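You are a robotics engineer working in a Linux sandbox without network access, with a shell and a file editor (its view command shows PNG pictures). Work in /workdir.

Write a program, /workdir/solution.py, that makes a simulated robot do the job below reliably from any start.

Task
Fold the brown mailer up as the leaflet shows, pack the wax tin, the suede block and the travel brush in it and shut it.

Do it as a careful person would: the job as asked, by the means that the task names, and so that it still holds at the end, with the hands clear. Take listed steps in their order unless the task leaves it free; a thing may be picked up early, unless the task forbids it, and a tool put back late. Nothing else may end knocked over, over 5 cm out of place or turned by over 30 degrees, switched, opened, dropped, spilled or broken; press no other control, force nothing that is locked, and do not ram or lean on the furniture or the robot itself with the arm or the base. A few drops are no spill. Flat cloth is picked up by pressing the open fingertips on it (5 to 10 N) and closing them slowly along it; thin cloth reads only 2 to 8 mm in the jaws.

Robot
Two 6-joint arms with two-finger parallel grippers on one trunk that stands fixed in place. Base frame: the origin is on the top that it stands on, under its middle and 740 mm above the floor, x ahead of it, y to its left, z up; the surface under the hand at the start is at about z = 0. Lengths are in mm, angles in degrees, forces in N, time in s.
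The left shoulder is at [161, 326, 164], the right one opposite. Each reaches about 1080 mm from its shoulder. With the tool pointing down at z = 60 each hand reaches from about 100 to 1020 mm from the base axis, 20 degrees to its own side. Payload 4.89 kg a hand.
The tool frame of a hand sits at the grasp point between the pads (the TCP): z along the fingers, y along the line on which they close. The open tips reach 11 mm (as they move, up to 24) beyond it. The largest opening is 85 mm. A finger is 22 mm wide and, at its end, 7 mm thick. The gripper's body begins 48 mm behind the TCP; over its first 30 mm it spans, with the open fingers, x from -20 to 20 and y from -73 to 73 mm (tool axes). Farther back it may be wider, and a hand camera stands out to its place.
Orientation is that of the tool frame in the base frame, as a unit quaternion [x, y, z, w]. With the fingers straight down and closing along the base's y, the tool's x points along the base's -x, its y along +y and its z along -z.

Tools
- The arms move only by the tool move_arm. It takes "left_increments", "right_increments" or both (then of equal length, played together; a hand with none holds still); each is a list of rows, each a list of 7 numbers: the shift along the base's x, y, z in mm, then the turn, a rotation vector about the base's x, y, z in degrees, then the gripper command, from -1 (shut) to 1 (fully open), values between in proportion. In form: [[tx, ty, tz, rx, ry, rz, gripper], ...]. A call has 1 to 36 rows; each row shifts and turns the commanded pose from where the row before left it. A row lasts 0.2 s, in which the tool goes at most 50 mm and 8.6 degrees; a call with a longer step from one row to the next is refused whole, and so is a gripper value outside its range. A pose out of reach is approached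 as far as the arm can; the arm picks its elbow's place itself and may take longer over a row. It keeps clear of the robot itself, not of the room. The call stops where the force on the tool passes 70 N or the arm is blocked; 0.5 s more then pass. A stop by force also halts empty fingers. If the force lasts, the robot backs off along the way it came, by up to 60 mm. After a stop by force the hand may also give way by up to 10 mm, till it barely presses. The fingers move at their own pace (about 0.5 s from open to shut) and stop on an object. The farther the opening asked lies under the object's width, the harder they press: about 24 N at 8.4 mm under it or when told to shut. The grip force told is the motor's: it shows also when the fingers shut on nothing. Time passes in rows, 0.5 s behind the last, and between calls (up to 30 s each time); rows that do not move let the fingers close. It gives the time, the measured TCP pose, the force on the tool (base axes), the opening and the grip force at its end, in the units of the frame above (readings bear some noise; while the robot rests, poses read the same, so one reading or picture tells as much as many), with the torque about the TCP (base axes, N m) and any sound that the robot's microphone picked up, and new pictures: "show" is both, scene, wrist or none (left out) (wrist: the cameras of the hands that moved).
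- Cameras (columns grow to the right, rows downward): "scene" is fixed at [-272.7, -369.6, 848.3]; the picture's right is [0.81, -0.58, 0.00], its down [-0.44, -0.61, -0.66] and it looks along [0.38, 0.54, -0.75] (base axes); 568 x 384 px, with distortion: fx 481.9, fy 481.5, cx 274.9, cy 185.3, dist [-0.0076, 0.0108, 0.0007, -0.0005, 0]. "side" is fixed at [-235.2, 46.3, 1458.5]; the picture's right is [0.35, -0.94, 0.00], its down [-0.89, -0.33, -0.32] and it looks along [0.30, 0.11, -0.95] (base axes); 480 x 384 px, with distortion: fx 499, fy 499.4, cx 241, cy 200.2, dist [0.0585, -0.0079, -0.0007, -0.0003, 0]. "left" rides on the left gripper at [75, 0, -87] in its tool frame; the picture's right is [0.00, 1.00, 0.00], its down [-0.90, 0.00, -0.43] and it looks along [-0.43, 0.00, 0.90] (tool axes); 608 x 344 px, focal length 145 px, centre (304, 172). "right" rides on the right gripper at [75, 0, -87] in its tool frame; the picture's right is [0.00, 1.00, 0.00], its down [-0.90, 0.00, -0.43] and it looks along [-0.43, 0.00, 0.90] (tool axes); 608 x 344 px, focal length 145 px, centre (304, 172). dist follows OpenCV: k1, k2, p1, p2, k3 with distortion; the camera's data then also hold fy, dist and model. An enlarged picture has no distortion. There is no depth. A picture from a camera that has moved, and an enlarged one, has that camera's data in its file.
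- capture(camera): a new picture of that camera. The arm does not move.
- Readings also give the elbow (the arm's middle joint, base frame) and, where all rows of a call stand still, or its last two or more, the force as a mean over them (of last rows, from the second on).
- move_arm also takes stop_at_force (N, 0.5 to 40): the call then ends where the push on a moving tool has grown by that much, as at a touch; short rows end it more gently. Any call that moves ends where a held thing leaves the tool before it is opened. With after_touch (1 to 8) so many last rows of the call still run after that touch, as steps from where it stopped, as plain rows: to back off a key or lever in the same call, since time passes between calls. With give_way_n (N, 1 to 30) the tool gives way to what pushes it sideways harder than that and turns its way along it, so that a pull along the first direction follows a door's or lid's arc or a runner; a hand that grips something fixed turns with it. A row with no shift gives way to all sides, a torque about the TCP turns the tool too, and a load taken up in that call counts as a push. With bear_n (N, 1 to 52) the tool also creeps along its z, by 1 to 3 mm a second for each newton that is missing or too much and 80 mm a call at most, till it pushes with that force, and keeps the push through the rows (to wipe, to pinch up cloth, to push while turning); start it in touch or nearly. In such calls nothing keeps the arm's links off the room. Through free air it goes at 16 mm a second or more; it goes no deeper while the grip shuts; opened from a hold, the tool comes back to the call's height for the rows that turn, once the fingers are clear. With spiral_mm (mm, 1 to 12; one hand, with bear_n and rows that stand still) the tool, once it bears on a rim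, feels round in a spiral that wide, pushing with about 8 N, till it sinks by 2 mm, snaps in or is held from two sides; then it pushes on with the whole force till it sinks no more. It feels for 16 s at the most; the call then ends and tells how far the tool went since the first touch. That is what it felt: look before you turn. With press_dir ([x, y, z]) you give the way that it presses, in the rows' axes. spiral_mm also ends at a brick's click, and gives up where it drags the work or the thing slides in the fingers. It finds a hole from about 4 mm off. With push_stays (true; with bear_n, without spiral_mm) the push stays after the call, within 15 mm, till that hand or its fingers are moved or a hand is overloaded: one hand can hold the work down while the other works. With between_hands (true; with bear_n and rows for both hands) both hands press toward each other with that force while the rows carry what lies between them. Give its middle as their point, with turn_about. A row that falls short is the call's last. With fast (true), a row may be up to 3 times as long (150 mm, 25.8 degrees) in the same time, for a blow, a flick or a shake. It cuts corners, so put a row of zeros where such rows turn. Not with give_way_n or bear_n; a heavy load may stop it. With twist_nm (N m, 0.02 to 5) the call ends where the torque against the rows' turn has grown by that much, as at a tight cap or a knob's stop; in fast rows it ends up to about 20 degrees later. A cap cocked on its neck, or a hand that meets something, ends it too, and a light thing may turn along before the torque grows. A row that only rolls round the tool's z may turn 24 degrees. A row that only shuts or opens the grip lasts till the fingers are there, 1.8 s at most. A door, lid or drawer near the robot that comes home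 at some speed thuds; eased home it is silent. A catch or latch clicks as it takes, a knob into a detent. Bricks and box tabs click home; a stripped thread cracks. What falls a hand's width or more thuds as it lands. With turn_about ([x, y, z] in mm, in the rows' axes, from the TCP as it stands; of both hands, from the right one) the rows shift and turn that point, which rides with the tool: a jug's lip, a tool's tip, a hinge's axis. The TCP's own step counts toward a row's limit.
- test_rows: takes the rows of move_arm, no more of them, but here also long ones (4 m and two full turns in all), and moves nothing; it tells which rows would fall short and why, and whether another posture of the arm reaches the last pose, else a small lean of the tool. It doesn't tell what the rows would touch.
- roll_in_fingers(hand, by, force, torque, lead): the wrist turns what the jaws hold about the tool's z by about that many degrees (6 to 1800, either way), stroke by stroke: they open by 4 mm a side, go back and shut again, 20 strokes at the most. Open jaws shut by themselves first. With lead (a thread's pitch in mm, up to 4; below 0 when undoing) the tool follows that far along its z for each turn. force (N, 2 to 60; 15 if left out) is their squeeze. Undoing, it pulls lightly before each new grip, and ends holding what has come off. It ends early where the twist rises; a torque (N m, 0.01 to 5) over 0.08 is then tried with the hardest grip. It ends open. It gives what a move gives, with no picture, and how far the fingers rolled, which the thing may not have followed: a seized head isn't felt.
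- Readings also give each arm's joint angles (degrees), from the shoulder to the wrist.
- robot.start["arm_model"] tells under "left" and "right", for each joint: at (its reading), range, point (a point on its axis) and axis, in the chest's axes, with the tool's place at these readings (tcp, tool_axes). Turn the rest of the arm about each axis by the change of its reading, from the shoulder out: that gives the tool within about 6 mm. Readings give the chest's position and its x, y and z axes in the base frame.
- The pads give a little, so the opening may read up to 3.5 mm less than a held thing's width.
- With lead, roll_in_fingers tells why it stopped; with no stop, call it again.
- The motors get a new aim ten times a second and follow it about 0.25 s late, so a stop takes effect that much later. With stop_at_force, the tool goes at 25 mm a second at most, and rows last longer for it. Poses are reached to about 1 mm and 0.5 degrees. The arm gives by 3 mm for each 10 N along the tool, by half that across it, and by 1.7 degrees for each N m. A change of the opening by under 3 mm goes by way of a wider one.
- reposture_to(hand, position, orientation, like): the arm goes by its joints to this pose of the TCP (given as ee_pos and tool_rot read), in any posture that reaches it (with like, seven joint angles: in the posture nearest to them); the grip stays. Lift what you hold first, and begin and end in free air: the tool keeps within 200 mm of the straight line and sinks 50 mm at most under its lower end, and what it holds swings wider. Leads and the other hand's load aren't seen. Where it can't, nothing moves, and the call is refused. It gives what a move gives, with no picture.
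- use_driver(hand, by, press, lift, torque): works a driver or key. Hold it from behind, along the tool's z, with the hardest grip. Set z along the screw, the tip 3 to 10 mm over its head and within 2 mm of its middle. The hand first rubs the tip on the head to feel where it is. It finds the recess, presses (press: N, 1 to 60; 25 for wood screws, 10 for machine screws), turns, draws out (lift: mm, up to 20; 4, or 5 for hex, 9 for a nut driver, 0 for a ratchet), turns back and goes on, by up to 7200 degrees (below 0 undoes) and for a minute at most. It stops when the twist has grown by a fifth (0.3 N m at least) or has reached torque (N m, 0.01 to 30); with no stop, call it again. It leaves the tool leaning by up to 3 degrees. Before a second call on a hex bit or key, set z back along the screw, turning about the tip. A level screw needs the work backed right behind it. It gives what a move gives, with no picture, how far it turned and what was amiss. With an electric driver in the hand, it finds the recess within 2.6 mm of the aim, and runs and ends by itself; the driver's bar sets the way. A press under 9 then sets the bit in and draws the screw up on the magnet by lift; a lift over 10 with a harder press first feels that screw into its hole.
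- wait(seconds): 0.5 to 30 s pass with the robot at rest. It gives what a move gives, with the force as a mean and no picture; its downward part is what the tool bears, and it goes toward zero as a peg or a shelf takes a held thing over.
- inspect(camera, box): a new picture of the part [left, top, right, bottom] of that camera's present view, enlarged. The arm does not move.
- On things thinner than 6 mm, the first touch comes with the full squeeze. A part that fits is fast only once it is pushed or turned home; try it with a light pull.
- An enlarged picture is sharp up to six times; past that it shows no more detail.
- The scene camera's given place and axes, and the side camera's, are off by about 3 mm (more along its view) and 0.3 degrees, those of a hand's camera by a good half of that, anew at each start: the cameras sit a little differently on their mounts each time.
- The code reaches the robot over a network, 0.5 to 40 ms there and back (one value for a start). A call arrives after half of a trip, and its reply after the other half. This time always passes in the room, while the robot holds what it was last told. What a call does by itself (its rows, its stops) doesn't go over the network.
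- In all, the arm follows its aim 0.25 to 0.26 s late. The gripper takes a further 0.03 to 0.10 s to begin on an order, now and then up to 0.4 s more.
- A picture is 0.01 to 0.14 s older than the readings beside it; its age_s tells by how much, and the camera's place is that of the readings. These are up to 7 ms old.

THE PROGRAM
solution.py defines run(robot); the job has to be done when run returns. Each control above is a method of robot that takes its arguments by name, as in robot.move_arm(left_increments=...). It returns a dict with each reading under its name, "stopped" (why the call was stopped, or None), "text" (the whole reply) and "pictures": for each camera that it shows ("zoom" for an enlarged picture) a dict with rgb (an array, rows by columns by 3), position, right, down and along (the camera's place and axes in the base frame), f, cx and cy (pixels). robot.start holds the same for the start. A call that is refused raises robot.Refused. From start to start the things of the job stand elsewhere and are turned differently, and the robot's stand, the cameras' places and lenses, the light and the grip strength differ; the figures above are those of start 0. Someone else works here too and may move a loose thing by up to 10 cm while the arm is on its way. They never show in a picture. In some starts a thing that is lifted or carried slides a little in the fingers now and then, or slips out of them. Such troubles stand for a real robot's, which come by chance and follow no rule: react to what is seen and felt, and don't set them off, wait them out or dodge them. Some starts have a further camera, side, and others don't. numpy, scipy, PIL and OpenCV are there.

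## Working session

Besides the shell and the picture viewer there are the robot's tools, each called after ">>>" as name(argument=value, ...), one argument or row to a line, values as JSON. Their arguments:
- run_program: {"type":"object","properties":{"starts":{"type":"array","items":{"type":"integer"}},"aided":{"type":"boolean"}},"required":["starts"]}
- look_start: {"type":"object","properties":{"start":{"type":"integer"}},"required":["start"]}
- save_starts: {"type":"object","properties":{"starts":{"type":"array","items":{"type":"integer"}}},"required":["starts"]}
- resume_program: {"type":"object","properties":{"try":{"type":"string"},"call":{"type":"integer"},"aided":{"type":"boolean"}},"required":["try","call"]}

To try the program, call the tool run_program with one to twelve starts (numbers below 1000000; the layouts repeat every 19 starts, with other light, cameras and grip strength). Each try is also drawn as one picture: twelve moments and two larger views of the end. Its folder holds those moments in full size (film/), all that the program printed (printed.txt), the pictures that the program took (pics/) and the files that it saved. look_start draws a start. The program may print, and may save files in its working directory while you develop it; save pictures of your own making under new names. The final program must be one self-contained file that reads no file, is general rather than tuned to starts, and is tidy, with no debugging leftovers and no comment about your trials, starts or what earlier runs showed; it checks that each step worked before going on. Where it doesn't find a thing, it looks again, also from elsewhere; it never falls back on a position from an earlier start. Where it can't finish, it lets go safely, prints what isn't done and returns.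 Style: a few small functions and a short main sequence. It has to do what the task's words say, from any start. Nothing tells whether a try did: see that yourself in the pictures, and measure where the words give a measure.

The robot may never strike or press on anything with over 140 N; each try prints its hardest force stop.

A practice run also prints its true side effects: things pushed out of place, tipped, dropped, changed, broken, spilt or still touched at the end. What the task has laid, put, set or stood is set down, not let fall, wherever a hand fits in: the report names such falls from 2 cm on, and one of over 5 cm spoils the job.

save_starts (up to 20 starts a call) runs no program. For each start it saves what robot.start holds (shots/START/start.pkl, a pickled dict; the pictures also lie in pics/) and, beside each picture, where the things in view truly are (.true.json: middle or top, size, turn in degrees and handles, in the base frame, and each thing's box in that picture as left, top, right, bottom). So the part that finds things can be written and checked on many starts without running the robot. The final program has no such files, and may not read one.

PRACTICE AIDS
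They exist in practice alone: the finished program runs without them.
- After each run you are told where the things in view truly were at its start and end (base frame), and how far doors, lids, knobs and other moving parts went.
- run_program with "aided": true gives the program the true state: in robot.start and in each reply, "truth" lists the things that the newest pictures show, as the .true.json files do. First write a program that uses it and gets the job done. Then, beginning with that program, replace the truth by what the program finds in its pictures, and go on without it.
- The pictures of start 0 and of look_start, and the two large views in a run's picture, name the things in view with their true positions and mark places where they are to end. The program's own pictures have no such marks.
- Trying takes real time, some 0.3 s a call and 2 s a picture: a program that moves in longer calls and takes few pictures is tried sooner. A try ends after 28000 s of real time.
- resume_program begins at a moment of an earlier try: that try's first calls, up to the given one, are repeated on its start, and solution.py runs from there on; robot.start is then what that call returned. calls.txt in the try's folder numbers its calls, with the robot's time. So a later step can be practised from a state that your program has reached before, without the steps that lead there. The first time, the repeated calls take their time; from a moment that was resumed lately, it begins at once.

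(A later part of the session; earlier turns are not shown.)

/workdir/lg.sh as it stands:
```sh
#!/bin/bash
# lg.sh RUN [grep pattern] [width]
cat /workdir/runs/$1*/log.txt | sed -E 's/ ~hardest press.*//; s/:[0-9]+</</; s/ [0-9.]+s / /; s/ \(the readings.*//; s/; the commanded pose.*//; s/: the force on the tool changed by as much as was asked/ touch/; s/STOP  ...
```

>>> run_program(
  starts=[605,614,623,624,638,641,643,629,636,639],
  aided=true,
)

```text
start 605: the program ran to its end; ended at 794 s after 415 calls; force stops 0; side effects: none; picture: runs/065_start605/film.png
truly, at the start (base frame, mm): brown mailer middle [39.0, -176.0, 1.0], turned 107.0 degrees; wax tin middle [5.0, 141.0, 9.0], turned 75.0 degrees; brown mailer inside top [35.0, -177.0, 2.0], turned 107.0 degrees; suede block middle [179.0, -364.0, 8.0], turned -18.0 degrees; travel brush middle [118.0, 247.0, 11.0], turned -10.0 degrees
truly, at the end (base frame, mm): brown mailer middle [218.0, -26.0, 1.0], turned -89.0 degrees; wax tin middle [205.0, -55.0, 11.0], turned 13.0 degrees; brown mailer inside top [222.0, -26.0, 2.0], turned -89.0 degrees; suede block middle [249.0, -44.0, 10.0], turned -90.0 degrees; travel brush middle [225.0, 5.0, 13.0], turned -179.0 degrees; brown mailer right wall top middle [219.0, -109.0, 63.0], turned to 85.1 degrees (shut 90.0, open 0.0); brown mailer left wall top middle [217.0, 58.0, 63.0], turned to 85.5 degrees (shut 90.0, open 0.0); brown mailer left back ear middle [245.0, 58.0, 30.0], turned to 89.4 degrees (shut 90.0, open 0.0); brown mailer right lid wing middle [220.0, -102.0, 39.0], turned to 92.6 degrees (shut 90.0, open 0.0); brown mailer left lid wing middle [219.0, 51.0, 39.0], turned to 92.7 degrees (shut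 90.0, open 0.0); brown mailer right outer wall middle [219.0, -112.0, 32.0], turned to 89.6 degrees (shut 90.0, open 0.0); brown mailer right inner wall middle [219.0, -107.0, 33.0], turned to 94.2 degrees (shut 90.0, open 0.0); brown mailer left outer wall middle [217.0, 60.0, 32.0], turned to 89.6 degrees (shut 90.0, open 0.0); brown mailer left inner wall middle [217.0, 55.0, 33.0], turned to 93.8 degrees (shut 90.0, open 0.0); brown mailer right front ear middle [191.0, -110.0, 31.0], turned to 89.4 degrees (shut 90.0, open 0.0); brown mailer left front ear middle [189.0, 58.0, 31.0], turned to 89.4 degrees (shut 90.0, open 0.0)
truly, parts that move: brown mailer front wall turns from 90 (shut) to 0 (open) degrees: 0 at the start, 0 to 149.7 on the way, 88.8 at the end; brown mailer left front ear turns from 90 (shut) to 0 (open) degrees: -0 at the start, -27.7 to 91.9 on the way, 89.4 at the end; brown mailer right front ear turns from 90 (shut) to 0 (open) degrees: -0 at the start, -27.7 to 95 on the way, 89.4 at the end; brown mailer left outer wall turns from 90 (shut) to 0 (open) degrees: -0 at the start, -0.1 to 90.4 on the way, 89.6 at the end; brown mailer left wall top turns from 90 (shut) to 0 (open) degrees: -0 at the start, -0 to 88.5 on the way, 85.5 at the end; brown mailer left inner wall turns from 90 (shut) to 0 (open) degrees: -0 at the start, -0.2 to 125.3 on the way, 93.8 at the end; brown mailer right outer wall turns from 90 (shut) to 0 (open) degrees: -0 at the start, -0 to 90.4 on the way, 89.6 at the end; brown mailer right inner wall turns from 90 (shut) to 0 (open) degrees: -0 at the start, -0.2 to 125.6 on the way, 94.2 at the end
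The mailer is folded, packed and shut.

start 614: the program ran to its end; ended at 592 s after 320 calls; force stops 0; side effects: none; picture: runs/065_start614/film.png
truly, at the start (base frame, mm): brown mailer middle [163.0, -5.0, 1.0], turned -83.0 degrees; wax tin middle [376.0, -193.0, 9.0], turned -117.0 degrees; brown mailer inside top [167.0, -5.0, 2.0], turned -83.0 degrees; suede block middle [61.0, 273.0, 8.0], turned -143.0 degrees; travel brush middle [38.0, -258.0, 11.0], turned -72.0 degrees; brown mailer tuck flap middle [395.0, 24.0, 1.0], turned to -0.0 degrees (shut 90.0, open 0.0); brown mailer lid middle [320.0, 14.0, 1.0], turned to -0.0 degrees (shut 90.0, open 0.0); brown mailer left lid wing middle [308.0, 114.0, 1.0], turned to 0.0 degrees (shut 90.0, open 0.0); brown mailer right lid wing middle [333.0, -85.0, 1.0], turned to 0.0 degrees (shut 90.0, open 0.0); brown mailer back wall middle [242.0, 4.0, 1.0], turned to -0.0 degrees (shut 90.0, open 0.0); brown mailer left back ear middle [228.0, 108.0, 1.0], turned to 0.0 degrees (shut 90.0, open 0.0); brown mailer right back ear middle [254.0, -99.0, 1.0], turned to 0.0 degrees (shut 90.0, open 0.0)
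truly, at the end (base frame, mm): brown mailer middle [252.0, -15.0, 1.0], turned -86.0 degrees; wax tin middle [242.0, -43.0, 11.0], turned 156.0 degrees; suede block middle [287.0, -29.0, 10.0], turned 94.0 degrees; travel brush middle [254.0, 17.0, 13.0], turned 4.0 degrees; brown mailer left wall top middle [247.0, 68.0, 63.0], turned to 84.8 degrees (shut 90.0, open 0.0); brown mailer right wall top middle [258.0, -99.0, 63.0], turned to 84.4 degrees (shut 90.0, open 0.0); brown mailer left back ear middle [275.0, 70.0, 31.0], turned to 89.4 degrees (shut 90.0, open 0.0); brown mailer left lid wing middle [251.0, 61.0, 38.0], turned to 92.6 degrees (shut 90.0, open 0.0); brown mailer right lid wing middle [260.0, -91.0, 38.0], turned to 92.4 degrees (shut 90.0, open 0.0); brown mailer left outer wall middle [247.0, 71.0, 32.0], turned to 89.6 degrees (shut 90.0, open 0.0); brown mailer left inner wall middle [247.0, 65.0, 33.0], turned to 94.5 degrees (shut 90.0, open 0.0); brown mailer right outer wall middle [258.0, -101.0, 32.0], turned to 89.6 degrees (shut 90.0, open 0.0); brown mailer right inner wall middle [257.0, -96.0, 33.0], turned to 94.9 degrees (shut 90.0, open 0.0); brown mailer right front ear middle [229.0, -100.0, 31.0], turned to 89.4 degrees (shut 90.0, open 0.0); brown mailer lid middle [255.0, -15.0, 61.0], turned to 93.2 degrees (shut 90.0, open 0.0); brown mailer back wall middle [301.0, -12.0, 32.0], turned to 88.8 degrees (shut 90.0, open 0.0)
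truly, parts that move: brown mailer tuck flap turns from 90 (shut) to 0 (open) degrees: -0 at the start, -0 to 107.8 on the way, 86.2 at the end; brown mailer lid turns from 90 (shut) to 0 (open) degrees: -0 at the start, -74.6 to 93.2 on the way, 93.2 at the end; brown mailer left lid wing turns from 90 (shut) to 0 (open) degrees: 0 at the start, 0 to 172 on the way, 92.6 at the end; brown mailer right lid wing turns from 90 (shut) to 0 (open) degrees: 0 at the start, 0 to 172 on the way, 92.4 at the end; brown mailer back wall turns from 90 (shut) to 0 (open) degrees: -0 at the start, -0.1 to 149.8 on the way, 88.8 at the end; brown mailer left back ear turns from 90 (shut) to 0 (open) degrees: 0 at the start, -27.7 to 145.3 on the way, 89.4 at the end; brown mailer right back ear turns from 90 (shut) to 0 (open) degrees: 0 at the start, -27.7 to 149.6 on the way, 89.4 at the end; brown mailer right wall top turns from 90 (shut) to 0 (open) degrees: -0 at the start, -0 to 88.2 on the way, 84.4 at the end
The mailer is folded, packed and shut.

start 623: the program ran to its end; ended at 778 s after 419 calls; force stops 0; side effects: none; picture: runs/065_start623/film.png
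truly, at the start (base frame, mm): brown mailer middle [102.0, -136.0, 1.0], turned 89.0 degrees; wax tin middle [225.0, 109.0, 9.0], turned -31.0 degrees; brown mailer inside top [98.0, -136.0, 2.0], turned 89.0 degrees; suede block middle [264.0, -401.0, 8.0], turned -141.0 degrees; travel brush middle [34.0, 151.0, 11.0], turned -175.0 degrees; brown mailer right front ear middle [181.0, -32.0, 1.0], turned to -0.0 degrees (shut 90.0, open 0.0); brown mailer front wall middle [181.0, -137.0, 1.0], turned to 0.0 degrees (shut 90.0, open 0.0); brown mailer left front ear middle [179.0, -241.0, 1.0], turned to -0.0 degrees (shut 90.0, open 0.0); brown mailer right outer wall middle [103.0, -19.0, 1.0], turned to -0.0 degrees (shut 90.0, open 0.0); brown mailer right wall top middle [104.0, 14.0, 1.0], turned to -0.0 degrees (shut 90.0, open 0.0); brown mailer right inner wall middle [104.0, 47.0, 1.0], turned to -0.0 degrees (shut 90.0, open 0.0)
truly, at the end (base frame, mm): brown mailer middle [252.0, -16.0, 1.0], turned -87.0 degrees; wax tin middle [242.0, -51.0, 11.0], turned 136.0 degrees; brown mailer inside top [256.0, -16.0, 2.0], turned -87.0 degrees; suede block middle [285.0, -26.0, 10.0], turned -86.0 degrees; travel brush middle [250.0, 18.0, 13.0], turned 4.0 degrees; brown mailer left wall top middle [248.0, 68.0, 63.0], turned to 88.9 degrees (shut 90.0, open 0.0); brown mailer right wall top middle [257.0, -100.0, 63.0], turned to 92.5 degrees (shut 90.0, open 0.0); brown mailer left back ear middle [276.0, 69.0, 31.0], turned to 89.4 degrees (shut 90.0, open 0.0); brown mailer right back ear middle [285.0, -98.0, 31.0], turned to 89.4 degrees (shut 90.0, open 0.0); brown mailer left lid wing middle [252.0, 61.0, 38.0], turned to 92.4 degrees (shut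 90.0, open 0.0); brown mailer right lid wing middle [260.0, -92.0, 38.0], turned to 92.9 degrees (shut 90.0, open 0.0); brown mailer left outer wall middle [248.0, 70.0, 32.0], turned to 89.5 degrees (shut 90.0, open 0.0); brown mailer left inner wall middle [248.0, 65.0, 33.0], turned to 90.4 degrees (shut 90.0, open 0.0); brown mailer right outer wall middle [257.0, -102.0, 32.0], turned to 89.5 degrees (shut 90.0, open 0.0); brown mailer right inner wall middle [257.0, -97.0, 33.0], turned to 86.8 degrees (shut 90.0, open 0.0); brown mailer left front ear middle [219.0, 66.0, 31.0], turned to 89.4 degrees (shut 90.0, open 0.0)
truly, parts that move: brown mailer right front ear turns from 90 (shut) to 0 (open) degrees: -0 at the start, -26.6 to 95.8 on the way, 89.4 at the end; brown mailer front wall turns from 90 (shut) to 0 (open) degrees: 0 at the start, 0 to 148.8 on the way, 87.3 at the end; brown mailer left front ear turns from 90 (shut) to 0 (open) degrees: -0 at the start, -26.6 to 91.4 on the way, 89.4 at the end; brown mailer right outer wall turns from 90 (shut) to 0 (open) degrees: -0 at the start, -0 to 90.4 on the way, 89.5 at the end; brown mailer right wall top turns from 90 (shut) to 0 (open) degrees: -0 at the start, -0 to 95.6 on the way, 92.5 at the end; brown mailer right inner wall turns from 90 (shut) to 0 (open) degrees: -0 at the start, -0.6 to 125.7 on the way, 86.8 at the end; brown mailer left outer wall turns from 90 (shut) to 0 (open) degrees: -0 at the start, -0.1 to 90.4 on the way, 89.5 at the end; brown mailer left wall top turns from 90 (shut) to 0 (open) degrees: -0 at the start, -0 to 91.3 on the way, 88.9 at the end
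The mailer is folded, packed and shut.

start 624: the program ran to its end; ended at 924 s after 476 calls; force stops 3, the hardest at 70 N; side effects: none; picture: runs/065_start624/film.png
truly, at the start (base frame, mm): brown mailer middle [39.0, -176.0, 1.0], turned 107.0 degrees; wax tin middle [5.0, 141.0, 9.0], turned 75.0 degrees; brown mailer inside top [35.0, -177.0, 2.0], turned 107.0 degrees; suede block middle [179.0, -364.0, 8.0], turned -18.0 degrees; travel brush middle [118.0, 247.0, 11.0], turned -10.0 degrees; brown mailer front wall middle [115.0, -153.0, 1.0], turned to 0.0 degrees (shut 90.0, open 0.0); brown mailer right front ear middle [84.0, -53.0, 1.0], turned to -0.0 degrees (shut 90.0, open 0.0)
truly, at the end (base frame, mm): brown mailer middle [214.0, -22.0, 1.0], turned -95.0 degrees; wax tin middle [198.0, -46.0, 11.0], turned 36.0 degrees; brown mailer inside top [218.0, -22.0, 2.0], turned -95.0 degrees; suede block middle [244.0, -42.0, 10.0], turned 86.0 degrees; travel brush middle [221.0, 9.0, 13.0], turned 175.0 degrees; brown mailer left wall top middle [221.0, 61.0, 63.0], turned to 85.8 degrees (shut 90.0, open 0.0); brown mailer right wall top middle [207.0, -106.0, 63.0], turned to 85.4 degrees (shut 90.0, open 0.0); brown mailer left back ear middle [250.0, 59.0, 31.0], turned to 89.4 degrees (shut 90.0, open 0.0); brown mailer right back ear middle [236.0, -108.0, 31.0], turned to 89.4 degrees (shut 90.0, open 0.0); brown mailer left lid wing middle [225.0, 54.0, 38.0], turned to 92.7 degrees (shut 90.0, open 0.0); brown mailer right lid wing middle [212.0, -99.0, 38.0], turned to 92.8 degrees (shut 90.0, open 0.0); brown mailer left outer wall middle [221.0, 64.0, 32.0], turned to 89.6 degrees (shut 90.0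, open 0.0); brown mailer right outer wall middle [207.0, -108.0, 32.0], turned to 89.6 degrees (shut 90.0, open 0.0); brown mailer left inner wall middle [221.0, 59.0, 33.0], turned to 93.5 degrees (shut 90.0, open 0.0); brown mailer right inner wall middle [207.0, -103.0, 33.0], turned to 93.9 degrees (shut 90.0, open 0.0); brown mailer left front ear middle [193.0, 64.0, 31.0], turned to 89.4 degrees (shut 90.0, open 0.0)
truly, parts that move: brown mailer front wall turns from 90 (shut) to 0 (open) degrees: 0 at the start, 0 to 148.3 on the way, 88.8 at the end; brown mailer right front ear turns from 90 (shut) to 0 (open) degrees: -0 at the start, -25 to 95 on the way, 89.4 at the end; brown mailer left front ear turns from 90 (shut) to 0 (open) degrees: -0 at the start, -25 to 122.3 on the way, 89.4 at the end; brown mailer left outer wall turns from 90 (shut) to 0 (open) degrees: -0 at the start, -0 to 92.6 on the way, 89.6 at the end; brown mailer left wall top turns from 90 (shut) to 0 (open) degrees: -0 at the start, -4.7 to 88.6 on the way, 85.8 at the end; brown mailer left inner wall turns from 90 (shut) to 0 (open) degrees: -0 at the start, -0 to 125.3 on the way, 93.5 at the end; brown mailer right outer wall turns from 90 (shut) to 0 (open) degrees: -0 at the start, -0 to 90.4 on the way, 89.6 at the end; brown mailer right back ear turns from 90 (shut) to 0 (open) degrees: 0 at the start, -27.7 to 149.1 on the way, 89.4 at the end
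The mailer is folded, packed and shut.

start 638: the program ran to its end; ended at 235 s after 150 calls; force stops 0; side effects: none; picture: runs/065_start638/film.png
truly, at the start (base frame, mm): brown mailer middle [222.0, -91.0, 1.0], turned 87.0 degrees; wax tin middle [122.0, 287.0, 9.0], turned 106.0 degrees; brown mailer inside top [218.0, -90.0, 2.0], turned 87.0 degrees; suede block middle [248.0, -439.0, 8.0], turned 70.0 degrees; travel brush middle [22.0, 124.0, 11.0], turned 173.0 degrees; brown mailer left front ear middle [295.0, -199.0, 1.0], turned to -0.0 degrees (shut 90.0, open 0.0); brown mailer right front ear middle [305.0, 10.0, 1.0], turned to -0.0 degrees (shut 90.0, open 0.0)
truly, at the end (base frame, mm): brown mailer middle [607.0, 68.0, -694.0], turned -151.0 degrees; wax tin middle [122.0, 287.0, 9.0], turned 106.0 degrees; suede block middle [248.0, -439.0, 8.0], turned 70.0 degrees; travel brush middle [238.0, 341.0, 11.0], turned -45.0 degrees
truly, parts that move: brown mailer left front ear turns from 90 (shut) to 0 (open) degrees: -0 at the start, -2 to -0 on the way, -2 at the end; brown mailer right front ear turns from 90 (shut) to 0 (open) degrees: -0 at the start, -0 to -0 on the way, -0 at the end; brown mailer front wall turns from 90 (shut) to 0 (open) degrees: -0 at the start, -0 to 89.5 on the way, 32.7 at the end; brown mailer right inner wall turns from 90 (shut) to 0 (open) degrees: -0 at the start, -0.1 to -0 on the way, -0.1 at the end; brown mailer left outer wall turns from 90 (shut) to 0 (open) degrees: -0 at the start, -0.1 to 0.2 on the way, 0 at the end; brown mailer right wall top turns from 90 (shut) to 0 (open) degrees: -0 at the start, -0.1 to -0 on the way, -0.1 at the end; brown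 mailer left wall top turns from 90 (shut) to 0 (open) degrees: -0 at the start, -0 to -0 on the way, 0 at the end; brown mailer right outer wall turns from 90 (shut) to 0 (open) degrees: -0 at the start, -0.1 to 0.3 on the way, 0.1 at the end
Not done: folding the mailer, packing it, shutting it (the mailer no longer has a shape that can be worked on).

start 641: the program ran to its end; ended at 674 s after 358 calls; force stops 0; side effects: none; picture: runs/065_start641/film.png
truly, at the start (base frame, mm): brown mailer middle [154.0, -6.0, 1.0], turned 109.0 degrees; wax tin middle [117.0, 281.0, 9.0], turned -142.0 degrees; brown mailer inside top [150.0, -7.0, 2.0], turned 109.0 degrees; suede block middle [189.0, -296.0, 8.0], turned 42.0 degrees; travel brush middle [212.0, 389.0, 11.0], turned 12.0 degrees; brown mailer left front ear middle [261.0, -80.0, 1.0], turned to -0.0 degrees (shut 90.0, open 0.0); brown mailer front wall middle [229.0, 19.0, 1.0], turned to 0.0 degrees (shut 90.0, open 0.0)
truly, at the end (base frame, mm): brown mailer middle [245.0, -12.0, 1.0], turned -92.0 degrees; wax tin middle [234.0, -38.0, 11.0], turned -125.0 degrees; brown mailer inside top [249.0, -12.0, 2.0], turned -92.0 degrees; suede block middle [276.0, -29.0, 10.0], turned -93.0 degrees; travel brush middle [251.0, 20.0, 13.0], turned -2.0 degrees; brown mailer left wall top middle [248.0, 72.0, 63.0], turned to 85.2 degrees (shut 90.0, open 0.0); brown mailer right wall top middle [242.0, -95.0, 63.0], turned to 83.5 degrees (shut 90.0, open 0.0); brown mailer left back ear middle [276.0, 71.0, 31.0], turned to 89.4 degrees (shut 90.0, open 0.0); brown mailer right back ear middle [270.0, -96.0, 31.0], turned to 89.4 degrees (shut 90.0, open 0.0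); brown mailer left lid wing middle [251.0, 64.0, 38.0], turned to 93.0 degrees (shut 90.0, open 0.0); brown mailer right lid wing middle [245.0, -88.0, 38.0], turned to 93.1 degrees (shut 90.0, open 0.0); brown mailer left outer wall middle [248.0, 74.0, 32.0], turned to 89.6 degrees (shut 90.0, open 0.0); brown mailer left inner wall middle [248.0, 69.0, 33.0], turned to 94.1 degrees (shut 90.0, open 0.0); brown mailer right outer wall middle [242.0, -98.0, 32.0], turned to 89.6 degrees (shut 90.0, open 0.0); brown mailer right inner wall middle [242.0, -93.0, 33.0], turned to 95.8 degrees (shut 90.0, open 0.0); brown mailer left front ear middle [220.0, 73.0, 31.0], turned to 89.4 degrees (shut 90.0, open 0.0)
truly, parts that move: brown mailer left front ear turns from 90 (shut) to 0 (open) degrees: -0 at the start, -26.3 to 90.3 on the way, 89.4 at the end; brown mailer front wall turns from 90 (shut) to 0 (open) degrees: 0 at the start, 0 to 148.7 on the way, 87.7 at the end; brown mailer left inner wall turns from 90 (shut) to 0 (open) degrees: -0 at the start, -0.6 to 125.3 on the way, 94.1 at the end; brown mailer left wall top turns from 90 (shut) to 0 (open) degrees: -0 at the start, -0 to 88 on the way, 85.2 at the end; brown mailer right front ear turns from 90 (shut) to 0 (open) degrees: -0 at the start, -26.3 to 93.1 on the way, 89.4 at the end; brown mailer left outer wall turns from 90 (shut) to 0 (open) degrees: -0 at the start, -0 to 90.4 on the way, 89.6 at the end; brown mailer left back ear turns from 90 (shut) to 0 (open) degrees: 0 at the start, -27.7 to 148.1 on the way, 89.4 at the end; brown mailer right outer wall turns from 90 (shut) to 0 (open) degrees: -0 at the start, -0 to 90.4 on the way, 89.6 at the end
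The mailer is folded, packed and shut.

start 643: the program ran to its end; ended at 387 s after 216 calls; force stops 1, the hardest at 70 N; side effects: none; picture: runs/065_start643/film.png
truly, at the start (base frame, mm): brown mailer middle [39.0, -176.0, 1.0], turned 107.0 degrees; wax tin middle [5.0, 141.0, 9.0], turned 75.0 degrees; brown mailer inside top [35.0, -177.0, 2.0], turned 107.0 degrees; suede block middle [179.0, -364.0, 8.0], turned -18.0 degrees; travel brush middle [118.0, 247.0, 11.0], turned -10.0 degrees; brown mailer front wall middle [115.0, -153.0, 1.0], turned to 0.0 degrees (shut 90.0, open 0.0); brown mailer right front ear middle [84.0, -53.0, 1.0], turned to -0.0 degrees (shut 90.0, open 0.0); brown mailer left front ear middle [143.0, -254.0, 1.0], turned to -0.0 degrees (shut 90.0, open 0.0)
truly, at the end (base frame, mm): brown mailer middle [453.0, -72.0, -678.0], turned -89.0 degrees; wax tin middle [197.0, 324.0, 9.0], turned -150.0 degrees; brown mailer inside top [448.0, -72.0, -678.0], turned -89.0 degrees; suede block middle [197.0, -680.0, 8.0], turned -45.0 degrees; travel brush middle [193.0, 480.0, 11.0], turned 0.0 degrees
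truly, parts that move: brown mailer front wall turns from 90 (shut) to 0 (open) degrees: 0 at the start, 0 to 89.4 on the way, 46.8 at the end; brown mailer right front ear turns from 90 (shut) to 0 (open) degrees: -0 at the start, -0 to -0 on the way, 0 at the end; brown mailer left front ear turns from 90 (shut) to 0 (open) degrees: -0 at the start, -0 to 0.1 on the way, 0 at the end; brown mailer left outer wall turns from 90 (shut) to 0 (open) degrees: -0 at the start, -0.1 to 0.2 on the way, 0 at the end; brown mailer left wall top turns from 90 (shut) to 0 (open) degrees: -0 at the start, -0 to -0 on the way, -0 at the end; brown mailer left inner wall turns from 90 (shut) to 0 (open) degrees: -0 at the start, -0 to -0 on the way, -0 at the end; brown mailer right outer wall turns from 90 (shut) to 0 (open) degrees: -0 at the start, -0 to 0.3 on the way, 0.3 at the end; brown mailer right back ear turns from 90 (shut) to 0 (open) degrees: 0 at the start, 0 to 0.4 on the way, 0.3 at the end
Not done: folding the mailer, packing it, shutting it (the mailer no longer has a shape that can be worked on).

start 629: the program ran to its end; ended at 647 s after 346 calls; force stops 1, the hardest at 70 N; side effects: none; picture: runs/065_start629/film.png
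truly, at the start (base frame, mm): brown mailer middle [178.0, -49.0, 1.0], turned -85.0 degrees; wax tin middle [40.0, -263.0, 9.0], turned -80.0 degrees; brown mailer inside top [182.0, -48.0, 2.0], turned -85.0 degrees; suede block middle [199.0, 252.0, 8.0], turned -19.0 degrees; travel brush middle [308.0, -275.0, 11.0], turned 135.0 degrees; brown mailer tuck flap middle [410.0, -28.0, 1.0], turned to -0.0 degrees (shut 90.0, open 0.0); brown mailer lid middle [336.0, -35.0, 1.0], turned to -0.0 degrees (shut 90.0, open 0.0); brown mailer right lid wing middle [345.0, -135.0, 1.0], turned to 0.0 degrees (shut 90.0, open 0.0); brown mailer left lid wing middle [327.0, 65.0, 1.0], turned to 0.0 degrees (shut 90.0, open 0.0); brown mailer back wall middle [258.0, -42.0, 1.0], turned to -0.0 degrees (shut 90.0, open 0.0); brown mailer right back ear middle [265.0, -146.0, 1.0], turned to 0.0 degrees (shut 90.0, open 0.0); brown mailer left back ear middle [247.0, 62.0, 1.0], turned to 0.0 degrees (shut 90.0, open 0.0); brown mailer right outer wall middle [189.0, -165.0, 1.0], turned to -0.0 degrees (shut 90.0, open 0.0); brown mailer left outer wall middle [168.0, 68.0, 1.0], turned to -0.0 degrees (shut 90.0, open 0.0); brown mailer right wall top middle [191.0, -198.0, 1.0], turned to -0.0 degrees (shut 90.0, open 0.0); brown mailer left wall top middle [165.0, 101.0, 1.0], turned to -0.0 degrees (shut 90.0, open 0.0)
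truly, at the end (base frame, mm): brown mailer middle [253.0, -13.0, 1.0], turned -90.0 degrees; wax tin middle [238.0, -42.0, 11.0], turned 28.0 degrees; brown mailer inside top [257.0, -13.0, 2.0], turned -90.0 degrees; suede block middle [282.0, -26.0, 10.0], turned -89.0 degrees; travel brush middle [257.0, 18.0, 13.0], turned 1.0 degrees; brown mailer left wall top middle [252.0, 71.0, 63.0], turned to 85.6 degrees (shut 90.0, open 0.0); brown mailer right wall top middle [253.0, -97.0, 63.0], turned to 83.7 degrees (shut 90.0, open 0.0); brown mailer left back ear middle [279.0, 71.0, 30.0], turned to 89.4 degrees (shut 90.0, open 0.0); brown mailer right back ear middle [281.0, -97.0, 30.0], turned to 89.4 degrees (shut 90.0, open 0.0); brown mailer left lid wing middle [254.0, 63.0, 38.0], turned to 92.5 degrees (shut 90.0, open 0.0); brown mailer right lid wing middle [255.0, -90.0, 38.0], turned to 92.3 degrees (shut 90.0, open 0.0); brown mailer left outer wall middle [252.0, 73.0, 32.0], turned to 89.6 degrees (shut 90.0, open 0.0); brown mailer left inner wall middle [252.0, 68.0, 33.0], turned to 93.7 degrees (shut 90.0, open 0.0); brown mailer right outer wall middle [253.0, -99.0, 32.0], turned to 89.6 degrees (shut 90.0, open 0.0); brown mailer right inner wall middle [253.0, -94.0, 33.0], turned to 95.6 degrees (shut 90.0, open 0.0); brown mailer left front ear middle [224.0, 70.0, 31.0], turned to 89.4 degrees (shut 90.0, open 0.0)
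truly, parts that move: brown mailer tuck flap turns from 90 (shut) to 0 (open) degrees: -0 at the start, -0 to 109.7 on the way, 87.2 at the end; brown mailer lid turns from 90 (shut) to 0 (open) degrees: -0 at the start, -74.5 to 92.3 on the way, 92.3 at the end; brown mailer right lid wing turns from 90 (shut) to 0 (open) degrees: 0 at the start, 0 to 172 on the way, 92.3 at the end; brown mailer left lid wing turns from 90 (shut) to 0 (open) degrees: 0 at the start, 0 to 172 on the way, 92.5 at the end; brown mailer back wall turns from 90 (shut) to 0 (open) degrees: -0 at the start, -0.1 to 149.3 on the way, 89.9 at the end; brown mailer right back ear turns from 90 (shut) to 0 (open) degrees: 0 at the start, -27.7 to 149 on the way, 89.4 at the end; brown mailer left back ear turns from 90 (shut) to 0 (open) degrees: 0 at the start, -27.7 to 149.3 on the way, 89.4 at the end; brown mailer right outer wall turns from 90 (shut) to 0 (open) degrees: -0 at the start, -0 to 90.4 on the way, 89.6 at the end
The mailer is folded, packed and shut.

start 636: the program ran to its end; ended at 602 s after 315 calls; force stops 0; side effects: none; picture: runs/065_start636/film.png
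truly, at the start (base frame, mm): brown mailer middle [154.0, -21.0, 1.0], turned -60.0 degrees; wax tin middle [171.0, -174.0, 11.0], turned 70.0 degrees; brown mailer inside top [157.0, -19.0, 2.0], turned -60.0 degrees; suede block middle [160.0, 335.0, 8.0], turned -14.0 degrees; travel brush middle [172.0, -293.0, 11.0], turned 63.0 degrees; brown mailer tuck flap middle [355.0, 97.0, 1.0], turned to -0.0 degrees (shut 90.0, open 0.0); mailer leaflet middle [487.0, 422.0, 133.0], turned -104.0 degrees; brown mailer right lid wing middle [341.0, -27.0, 1.0], turned to 0.0 degrees (shut 90.0, open 0.0); brown mailer lid middle [290.0, 59.0, 1.0], turned to -0.0 degrees (shut 90.0, open 0.0); brown mailer right inner wall middle [247.0, -179.0, 1.0], turned to 0.0 degrees (shut 90.0, open 0.0)
truly, at the end (base frame, mm): brown mailer middle [253.0, -27.0, 1.0], turned -87.0 degrees; wax tin middle [247.0, -55.0, 11.0], turned 162.0 degrees; brown mailer inside top [257.0, -26.0, 2.0], turned -87.0 degrees; suede block middle [286.0, -42.0, 10.0], turned 94.0 degrees; travel brush middle [256.0, 4.0, 13.0], turned 3.0 degrees; brown mailer left wall top middle [249.0, 57.0, 63.0], turned to 85.8 degrees (shut 90.0, open 0.0); brown mailer right wall top middle [258.0, -110.0, 63.0], turned to 84.9 degrees (shut 90.0, open 0.0); brown mailer left lid wing middle [252.0, 50.0, 38.0], turned to 93.1 degrees (shut 90.0, open 0.0); brown mailer right back ear middle [286.0, -109.0, 31.0], turned to 89.4 degrees (shut 90.0, open 0.0); brown mailer left outer wall middle [249.0, 59.0, 32.0], turned to 89.6 degrees (shut 90.0, open 0.0); brown mailer left inner wall middle [249.0, 54.0, 33.0], turned to 93.5 degrees (shut 90.0, open 0.0); brown mailer right lid wing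 middle [260.0, -103.0, 38.0], turned to 92.6 degrees (shut 90.0, open 0.0); brown mailer right outer wall middle [258.0, -112.0, 32.0], turned to 89.6 degrees (shut 90.0, open 0.0); brown mailer right inner wall middle [258.0, -107.0, 33.0], turned to 94.4 degrees (shut 90.0, open 0.0); brown mailer right front ear middle [230.0, -112.0, 31.0], turned to 89.4 degrees (shut 90.0, open 0.0); brown mailer lid middle [255.0, -26.0, 61.0], turned to 93.2 degrees (shut 90.0, open 0.0)
truly, parts that move: brown mailer tuck flap turns from 90 (shut) to 0 (open) degrees: -0 at the start, -0 to 107.2 on the way, 86.2 at the end; brown mailer right lid wing turns from 90 (shut) to 0 (open) degrees: 0 at the start, 0 to 172 on the way, 92.6 at the end; brown mailer lid turns from 90 (shut) to 0 (open) degrees: -0 at the start, -75.9 to 93.6 on the way, 93.2 at the end; brown mailer right inner wall turns from 90 (shut) to 0 (open) degrees: 0 at the start, 0 to 125.5 on the way, 94.4 at the end; brown mailer left lid wing turns from 90 (shut) to 0 (open) degrees: 0 at the start, 0 to 172 on the way, 93.1 at the end; brown mailer right wall top turns from 90 (shut) to 0 (open) degrees: 0 at the start, -0.3 to 88.2 on the way, 84.9 at the end; brown mailer right outer wall turns from 90 (shut) to 0 (open) degrees: -0 at the start, -0.2 to 90.4 on the way, 89.6 at the end; brown mailer right back ear turns from 90 (shut) to 0 (open) degrees: 0 at the start, -27.7 to 149.6 on the way, 89.4 at the end
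The mailer is folded, packed and shut.

start 639: the program ran to its end; ended at 594 s after 312 calls; force stops 0; side effects: none; picture: runs/065_start639/film.png
truly, at the start (base frame, mm): brown mailer middle [184.0, 44.0, 1.0], turned -92.0 degrees; wax tin middle [62.0, -213.0, 9.0], turned 104.0 degrees; brown mailer inside top [188.0, 43.0, 2.0], turned -92.0 degrees; suede block middle [199.0, 245.0, 10.0], turned 164.0 degrees; travel brush middle [187.0, -145.0, 13.0], turned 49.0 degrees; mailer leaflet middle [445.0, 458.0, 133.0], turned -94.0 degrees; brown mailer tuck flap middle [417.0, 36.0, 1.0], turned to -0.0 degrees (shut 90.0, open 0.0); brown mailer left lid wing middle [345.0, 139.0, 1.0], turned to 0.0 degrees (shut 90.0, open 0.0); brown mailer right lid wing middle [339.0, -62.0, 1.0], turned to 0.0 degrees (shut 90.0, open 0.0); brown mailer lid middle [342.0, 38.0, 1.0], turned to -0.0 degrees (shut 90.0, open 0.0)
truly, at the end (base frame, mm): brown mailer middle [250.0, -14.0, 1.0], turned -91.0 degrees; wax tin middle [235.0, -31.0, 11.0], turned -136.0 degrees; brown mailer inside top [254.0, -14.0, 2.0], turned -91.0 degrees; suede block middle [282.0, -29.0, 10.0], turned 89.0 degrees; travel brush middle [256.0, 19.0, 13.0], turned -1.0 degrees; brown mailer right wall top middle [249.0, -98.0, 63.0], turned to 83.1 degrees (shut 90.0, open 0.0); brown mailer left wall top middle [251.0, 70.0, 63.0], turned to 84.8 degrees (shut 90.0, open 0.0); brown mailer right back ear middle [277.0, -98.0, 30.0], turned to 89.4 degrees (shut 90.0, open 0.0); brown mailer right lid wing middle [251.0, -91.0, 38.0], turned to 92.8 degrees (shut 90.0, open 0.0); brown mailer left back ear middle [278.0, 69.0, 30.0],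 turned to 89.4 degrees (shut 90.0, open 0.0); brown mailer left lid wing middle [253.0, 62.0, 38.0], turned to 92.6 degrees (shut 90.0, open 0.0); brown mailer right outer wall middle [249.0, -100.0, 32.0], turned to 89.6 degrees (shut 90.0, open 0.0); brown mailer right inner wall middle [249.0, -95.0, 33.0], turned to 96.2 degrees (shut 90.0, open 0.0); brown mailer left outer wall middle [251.0, 72.0, 32.0], turned to 89.6 degrees (shut 90.0, open 0.0); brown mailer left inner wall middle [251.0, 67.0, 33.0], turned to 94.5 degrees (shut 90.0, open 0.0); brown mailer right front ear middle [221.0, -98.0, 31.0], turned to 89.4 degrees (shut 90.0, open 0.0)
truly, parts that move: brown mailer tuck flap turns from 90 (shut) to 0 (open) degrees: -0 at the start, -0 to 107.5 on the way, 86.9 at the end; brown mailer left lid wing turns from 90 (shut) to 0 (open) degrees: 0 at the start, 0 to 172 on the way, 92.6 at the end; brown mailer right lid wing turns from 90 (shut) to 0 (open) degrees: 0 at the start, 0 to 172 on the way, 92.8 at the end; brown mailer lid turns from 90 (shut) to 0 (open) degrees: -0 at the start, -75.6 to 92.7 on the way, 92.6 at the end; brown mailer left back ear turns from 90 (shut) to 0 (open) degrees: 0 at the start, -27.7 to 149.5 on the way, 89.4 at the end; brown mailer right back ear turns from 90 (shut) to 0 (open) degrees: 0 at the start, -27.7 to 144.7 on the way, 89.4 at the end; brown mailer left outer wall turns from 90 (shut) to 0 (open) degrees: -0 at the start, -0 to 90.4 on the way, 89.6 at the end; brown mailer left wall top turns from 90 (shut) to 0 (open) degrees: -0 at the start, -0.2 to 88 on the way, 84.8 at the end
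The mailer is folded, packed and shut.
```

```bash
cd /workdir; ./lg.sh 065_start638 '.' 175 | awk '$1>=35' | grep -v -E 'press<|bear<' | cut -c1-175 | head -100
```

```text
38   c20 grab_flap<turn_blank L[-42 6 51]
45   c21 grab_flap<turn_blank R[-65 -130 90]
48   c22 grab_flap<turn_blank R[-30 -126 60]
48 SEE grab_flap<turn_blank p23 [221 -92 87] 223/236 err[-1.1  0.9  0.1]
52   c28 lift_flap<grab_flap lF[7 1 28] R[-30 -127 46]
52 SEE lift_flap<grab_flap p29 [222 -92 87] 183/184 err[-1.7  0.3  0. ] front=-1(0)
54   c31 catch_edge<lift_flap lF[6 2 29] R[-31 -126 4]
55   c32 catch_edge<lift_flap lF[6 2 28] R[-30 -126 -3]
56   c33 catch_edge<lift_flap lF[6 3 27] R[-29 -121 -2] e[0.7 -4.3 0.9] rF[-1 -12 1]
60   c34 catch_edge<lift_flap lF[4 3 30] R[-29 -89 49]
60   c35 lift_flap<grab_flap lF[6 3 30] R[-30 -126 46]
60 SEE lift_flap<grab_flap p36 [222 -93 87] 162/166 err[-1.9 -0.   0.1] front=26(27)
67   c38 grab_flap<turn_blank lF[5 4 30] R[-30 -86 60] o34.4
70   c39 close_on<grab_flap lF[5 4 31] R[-29 -63 24] o2.2
71   c40 grab_flap<turn_blank L[-42 5 48]
75   c41 stand_by<grab_flap L[348 -101 280]
77   c42 turn_blank<fetch_blank R[-30 -49 29] o2.2
78   c43 drag<turn_blank R[-15 -48 29] o2.2
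79   c44 drag<turn_blank R[-2 -48 29] o2.2
80   c45 drag<turn_blank R[12 -47 28] o2.2
80   c46 drag<turn_blank R[26 -45 28] o2.2
81   c47 drag<turn_blank R[40 -41 30] o2.2
82   c48 drag<turn_blank R[53 -36 29] o2.2
82   c49 drag<turn_blank R[53 -36 29] o2.2
83   c50 drag<turn_blank R[90 -25 28] o2.2
84   c51 drag<turn_blank R[127 -11 29] o2.2
85   c52 drag<turn_blank R[160 4 29] o2.2
86   c53 drag<turn_blank R[192 22 29] o2.2
87   c54 drag<turn_blank R[222 41 29] o2.2
88   c55 drag<turn_blank R[248 59 29] o2.2
88 SEE drag<turn_blank p56 [170 97 210] 305/352 err[3.2 0.6 0.4]
91   c58 turn_blank<fetch_blank R[-1 60 111]
91 SEE turn_blank<fetch_blank p59 [179 83 209] 190/259 err[ 2.1  1.8 -0.3]
99   c61 stand_by<grab_flap R[-12 294 280]
102   c62 stand_by<grab_flap R[21 369 280]
107   c63 grab_flap<fetch_blank L[27 136 50]
114   c64 grab_flap<fetch_blank R[30 278 61]
114 SEE grab_flap<fetch_blank p65 [182 87 209] 137/155 err[-2.   0.1 -0.4]
118   c69 lift_flap<grab_flap lF[-1 -7 27] R[30 278 42]
118 SEE lift_flap<grab_flap p70 [181 87 209] 114/127 err[-1.3 -0.6 -0.4] tuck=-1(-0)
119   c72 catch_edge<lift_flap lF[0 -7 28] R[27 278 4]
120   c73 catch_edge<lift_flap lF[0 -7 27] R[27 277 0]
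121   c74 catch_edge<lift_flap lF[-1 -8 29] R[28 273 0] e[-1.7 4.2 1.4] rF[-2 17 1]
125   c75 catch_edge<lift_flap lF[0 -9 28] R[28 244 49] e[-1.5 1.5 4.4] rF[-1 8 12]
126   c76 lift_flap<grab_flap lF[0 -8 27] R[30 277 42]
126 SEE lift_flap<grab_flap p77 [181 88 209] 96/116 err[-0.9 -0.6 -0.1] tuck=25(26)
133   c79 grab_flap<fetch_blank lF[0 -8 27] R[29 242 60] o34.6
135   c80 close_on<grab_flap lF[0 -8 29] R[30 220 24] o2.1
136   c81 grab_flap<fetch_blank L[27 135 45]
142   c82 stand_by<grab_flap L[-218 -66 280]
142   c83 drag<fetch_blank R[24 229 24] o2.1
143   c84 drag<fetch_blank R[17 236 24] o2.1
144   c85 drag<fetch_blank R[9 243 24] o2.1
144   c86 drag<fetch_blank R[0 250 24] o2.1
145   c87 drag<fetch_blank R[-8 257 24] o2.1
146   c88 drag<fetch_blank R[-15 264 24] o2.1
147   c89 drag<fetch_blank R[-15 263 24] o2.1
148   c90 drag<fetch_blank R[-48 277 24] o2.1
148   c91 drag<fetch_blank R[-80 285 24] o2.1
149   c92 drag<fetch_blank R[-110 285 24] o2.1
150   c93 drag<fetch_blank R[-138 280 24] o2.1
151   c94 drag<fetch_blank R[-162 268 24] o2.1
152   c95 drag<fetch_blank R[-180 251 24] o2.1
152 SEE drag<fetch_blank p96 [237 -17 -90] 326/377 err[ 1.  -2.8 -0.3]
156   c98 lead_over<fold_back_wall L[-1 -23 49]
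159 INJECT rows 35
166   c102 lead<lead lF[-4 -2 37] R[31 -13 181]
167   c103 lead<lead lF[-4 -3 36] R[30 -14 182]
168   c104 lead<lead lF[-4 -2 36] R[30 -15 184]
169   c105 lead<lead lF[-4 -2 37] R[30 -15 185]
169 FAILED check_pinch<lead_over the flap is not in the jaws
169   c106 let_go<fold_back_wall lF[-4 -2 36] R[30 -15 185]
170   c107 let_go<fold_back_wall L[-13 -36 31]
172   c108 let_go<fold_back_wall L[-15 -37 127] e[-2.6 -1.2 -2.8] lF[-9 1 -7] rF[8 -1 7]
176   c109 overview<look_over L[-175 82 218] e[2.3 0. 3.5] R[142 83 214]
176 SEE look_over<fold_back_wall p110 [237 -16 -91] 306/434 err[ 0.6 -2.4 -0. ] back=-3 lid=2 tuck=44
176 SEE look_over<fold_back_wall p110 [237 -15 -91] 305/433 err[ 0.5 -2.4 -0. ] back=-3 lid=3 tuck=48
180   c112 stand_by<grab_flap R[234 106 280]
183   c113 grab_flap<fetch_blank L[29 137 52] e[2.2 1.6 2.7]
191   c114 grab_flap<fetch_blank R[91 235 89]
193   c115 grab_flap<fetch_blank R[29 278 60]
193 SEE grab_flap<fetch_blank p116 [238 -14 -91] 151/167 err[-1.4 -0.8 -0.3] back=-3(11)
200   c123 lift_flap<grab_flap lF[-1 3 4] R[30 278 41]
200 SEE lift_flap<grab_flap p124 [238 -14 -91] 12/16 err[ 12.9 -81.8 -13.6] front=49(21) back=-3(11) tuck=48
207   c126 grab_flap<fetch_blank lF[-2 3 3] R[30 242 61] o34.2
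210   c127 close_on<grab_flap lF[0 3 4] R[30 220 23]
210 FAILED check_pinch<close_on the flap is not in the jaws
211   c128 let_go<fetch_blank lF[0 4 3] R[31 243 62]
212   c129 let_go<fetch_blank lF[-1 3 3] R[30 244 130]
213   c130 let_go<fetch_blank L[17 125 4]
214   c131 let_go<fetch_blank L[17 125 130] ~heard: thud
214 SEE fetch_blank<fold_back_wall p132 [238 -14 -91] 0/0 err[  85.1 -367.8    0. ] tuck=48
219   c134 overview<look_over L[-173 80 214] R[146 83 215]
219 SEE look_over<fetch_blank p135 [238 -14 -91] 0/0 err[  87.1 -367.8    0. ] front=49 tuck=48
219 SEE look_over<fetch_blank p135 [238 -14 -91] 0/0 err[  87.1 -367.8    0. ] front=49 tuck=48
223   c137 overview<look_over L[-124 101 330] R[95 104 330]
226   c140 overview<look_over L[-446 155 330] R[414 167 330]
226 SEE look_over<fetch_blank p138 [238 -14 -91] 0/0 err[  87.1 -367.8    0. ] front=49 tuck=48
226 SEE look_over<fetch_blank p138 [238 -14 -91] 0/0 err[  87.1 -367.8    0. ] front=49 tuck=48
230   c143 overview<look_over L[-163 29 300] R[137 33 302]
```

```bash
cd /workdir && ./lg.sh 065_start643 '^[0-9]+ (SEE|FAILED|INJ)|STOP|drag|slide' 190 | grep -v -E 'lower<|set_down' | head -90
```

```text
6 SEE seek_blank<survey p2 [38 -175 106] 444/497 err[ 0.9  0.9 -0.5]
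94 FAILED turn_blank<fetch_blank the blank lies too near the robot for both hands
96 SEE fetch_blank<fold_back_wall p53 [38 -175 107] 18/39 err[ 0.9  1.  -0.2] front=0(0)
101 SEE look_over<fetch_blank p56 [39 -175 106] 115/115 err[ 1.5  0.5 -0.4]
101 SEE look_over<fetch_blank p56 [39 -175 106] 115/115 err[ 1.5  0.5 -0.4]
101 FAILED turn_blank<fetch_blank the blank lies too near the robot for both hands
103 SEE fetch_blank<fold_back_wall p60 [38 -175 107] 112/112 err[ 1.   1.2 -0.3] front=-1(0)
105   c62 stand_by<slide_blank L[321 -409 279]
112   c63 slide_blank<fetch_blank R[25 -86 90]
116   c64 slide_blank<fetch_blank R[25 -30 9]
117   c65 slide_blank<fetch_blank R[26 -30 2] rF[-1 1 4]
122   c66 slide_blank<fetch_blank R[61 -134 2] rF[-1 3 8]
123   c67 slide_blank<fetch_blank R[62 -138 92] e[1.1 -3.8 0.8]
123 SEE slide_blank<fetch_blank p68 [95 -139 106] 207/212 err[-1.5  1.  -0.2]
153 SEE grab_flap<turn_blank p75 [96 -138 105] 228/230 err[-0.8  0.5 -0.2]
157 SEE lift_flap<grab_flap p81 [96 -139 105] 202/203 err[-1.4  0.1 -0.2] front=0(0)
165 SEE lift_flap<grab_flap p88 [96 -139 105] 193/194 err[-0.8  0.1  0.1] front=25(25)
183   c95 drag<turn_blank R[-17 -73 29] o2.5
184   c96 drag<turn_blank R[-3 -95 30] o2.5
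185   c97 drag<turn_blank R[11 -118 31] o2.5
186   c98 drag<turn_blank R[25 -142 31] o2.5
187   c99 drag<turn_blank R[36 -163 31] o2.5
188   c100 drag<turn_blank R[52 -186 30] o2.5
188   c101 drag<turn_blank R[52 -186 30] o2.5
190   c102 drag<turn_blank R[92 -180 30] o2.5
191   c103 drag<turn_blank R[132 -172 30] o2.5
192   c104 drag<turn_blank R[172 -160 29] o2.5
193   c105 drag<turn_blank R[208 -148 30] o2.5
194   c106 drag<turn_blank R[241 -133 29] o2.5
195   c107 drag<turn_blank R[275 -114 29] o2.5
195 SEE drag<turn_blank p108 [130 98 210] 332/351 err[2.6 0.  0.2]
198 SEE turn_blank<fetch_blank p111 [139 84 209] 223/270 err[ 2.   2.3 -0.1]
222 SEE grab_flap<fetch_blank p117 [141 88 209] 131/140 err[-1.6  0.3 -0.4]
225 SEE lift_flap<grab_flap p122 [140 88 209] 100/111 err[-1.  -0.  -0.4] tuck=-0(0)
233 SEE lift_flap<grab_flap p129 [140 88 209] 100/108 err[-0.2 -0.4  0.2] tuck=24(24)
250   c135 drag<fetch_blank R[21 231 22] rF[1 -2 5] o1.9
250   c136 drag<fetch_blank R[11 239 22] rF[1 -2 4] o1.9
251   c137 drag<fetch_blank R[2 247 22] rF[2 -1 4] o1.9
252   c138 drag<fetch_blank R[-8 255 23] o1.9
253   c139 drag<fetch_blank R[-17 263 22] rF[0 0 4] o1.9
253   c140 drag<fetch_blank R[-26 272 22] rF[1 0 5] o1.9
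254   c141 drag<fetch_blank R[-26 272 22] rF[1 -1 5] o1.9
255   c142 drag<fetch_blank R[-59 286 22] o1.9
256   c143 drag<fetch_blank R[-93 293 24] o1.9
257   c144 drag<fetch_blank R[-124 293 23] o1.9
258   c145 drag<fetch_blank R[-151 288 24] o1.9
259   c146 drag<fetch_blank R[-175 277 23] o1.9
260   c147 drag<fetch_blank R[-193 262 22] o1.9
260 SEE drag<fetch_blank p148 [215 -18 -90] 344/378 err[ 1.4 -2.   0. ]
280 INJECT rows 15
298   c162 release_tuck<lead_over lF[-2 -2 6] R[31 109 166] e[0.8 -1. -46.1] o40.0 STOP row 1 (left hand): the force on the tool passed its limit at 70 N
298 FAILED release_tuck<lead_over stopped in row 1 (left hand): the force on the tool passed its limit at 70 N
307 SEE look_over<fold_back_wall p167 [216 -17 -90] 338/446 err[ 0.1 -0.9  0.1] back=43 lid=10(23) tuck=23(6)
307 SEE look_over<fold_back_wall p167 [216 -17 -90] 351/448 err[ 0.1 -0.9  0.1] back=40 lid=14(23) tuck=20(6)
313 SEE grab_raised_tuck<fetch_blank p171 [216 -17 -90] 353/434 err[ 0.7 -0.9  0.1] back=38(37) lid=16(23) tuck=21(6)
317   c174 drag<fetch_blank R[29 159 141] o1.9
317   c175 drag<fetch_blank R[29 158 142] o1.9
318   c176 drag<fetch_blank R[29 158 142] o1.9
319   c177 drag<fetch_blank R[29 158 142] o1.9
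320   c178 drag<fetch_blank R[28 158 143] o1.9
320   c179 drag<fetch_blank R[28 158 143] o1.9
320 SEE drag<fetch_blank p180 [221 -17 -90] 321/363 err[ 1.1 -1.3  0.1] lid=16(24)
359 SEE fold<fold_tray p195 [221 -14 -90] 138/215 err[-2.4 -1.5 -0.6] back=-0(3) lid=24(40) tuck=44 Lbe=-4(0) Rbe=-4(0)
369 SEE look_over<fold p201 [221 -14 -90] 0/0 err[ -57.5 -231.6    0. ] back=-0 lid=24 tuck=44
369 SEE look_over<fold p201 [221 -14 -90] 0/0 err[ -57.5 -231.6    0. ] back=-0 lid=24 tuck=44
376 SEE look_over<fold p204 [179 341 -91] 85/150 err[-407.  -282.9    0. ] back=75 lid=-1 tuck=-0
376 SEE look_over<fold p204 [179 341 -91] 3/4 err[-407.  -282.9    0. ] back=-0 lid=24 tuck=44
383 SEE look_over<fold p210 [179 341 -91] 12/62 err[-407.  -282.9    0. ] back=-0 lid=24 tuck=44
383 SEE look_over<fold p210 [179 341 -91] 12/62 err[-407.  -282.9    0. ] back=-0 lid=24 tuck=44
```

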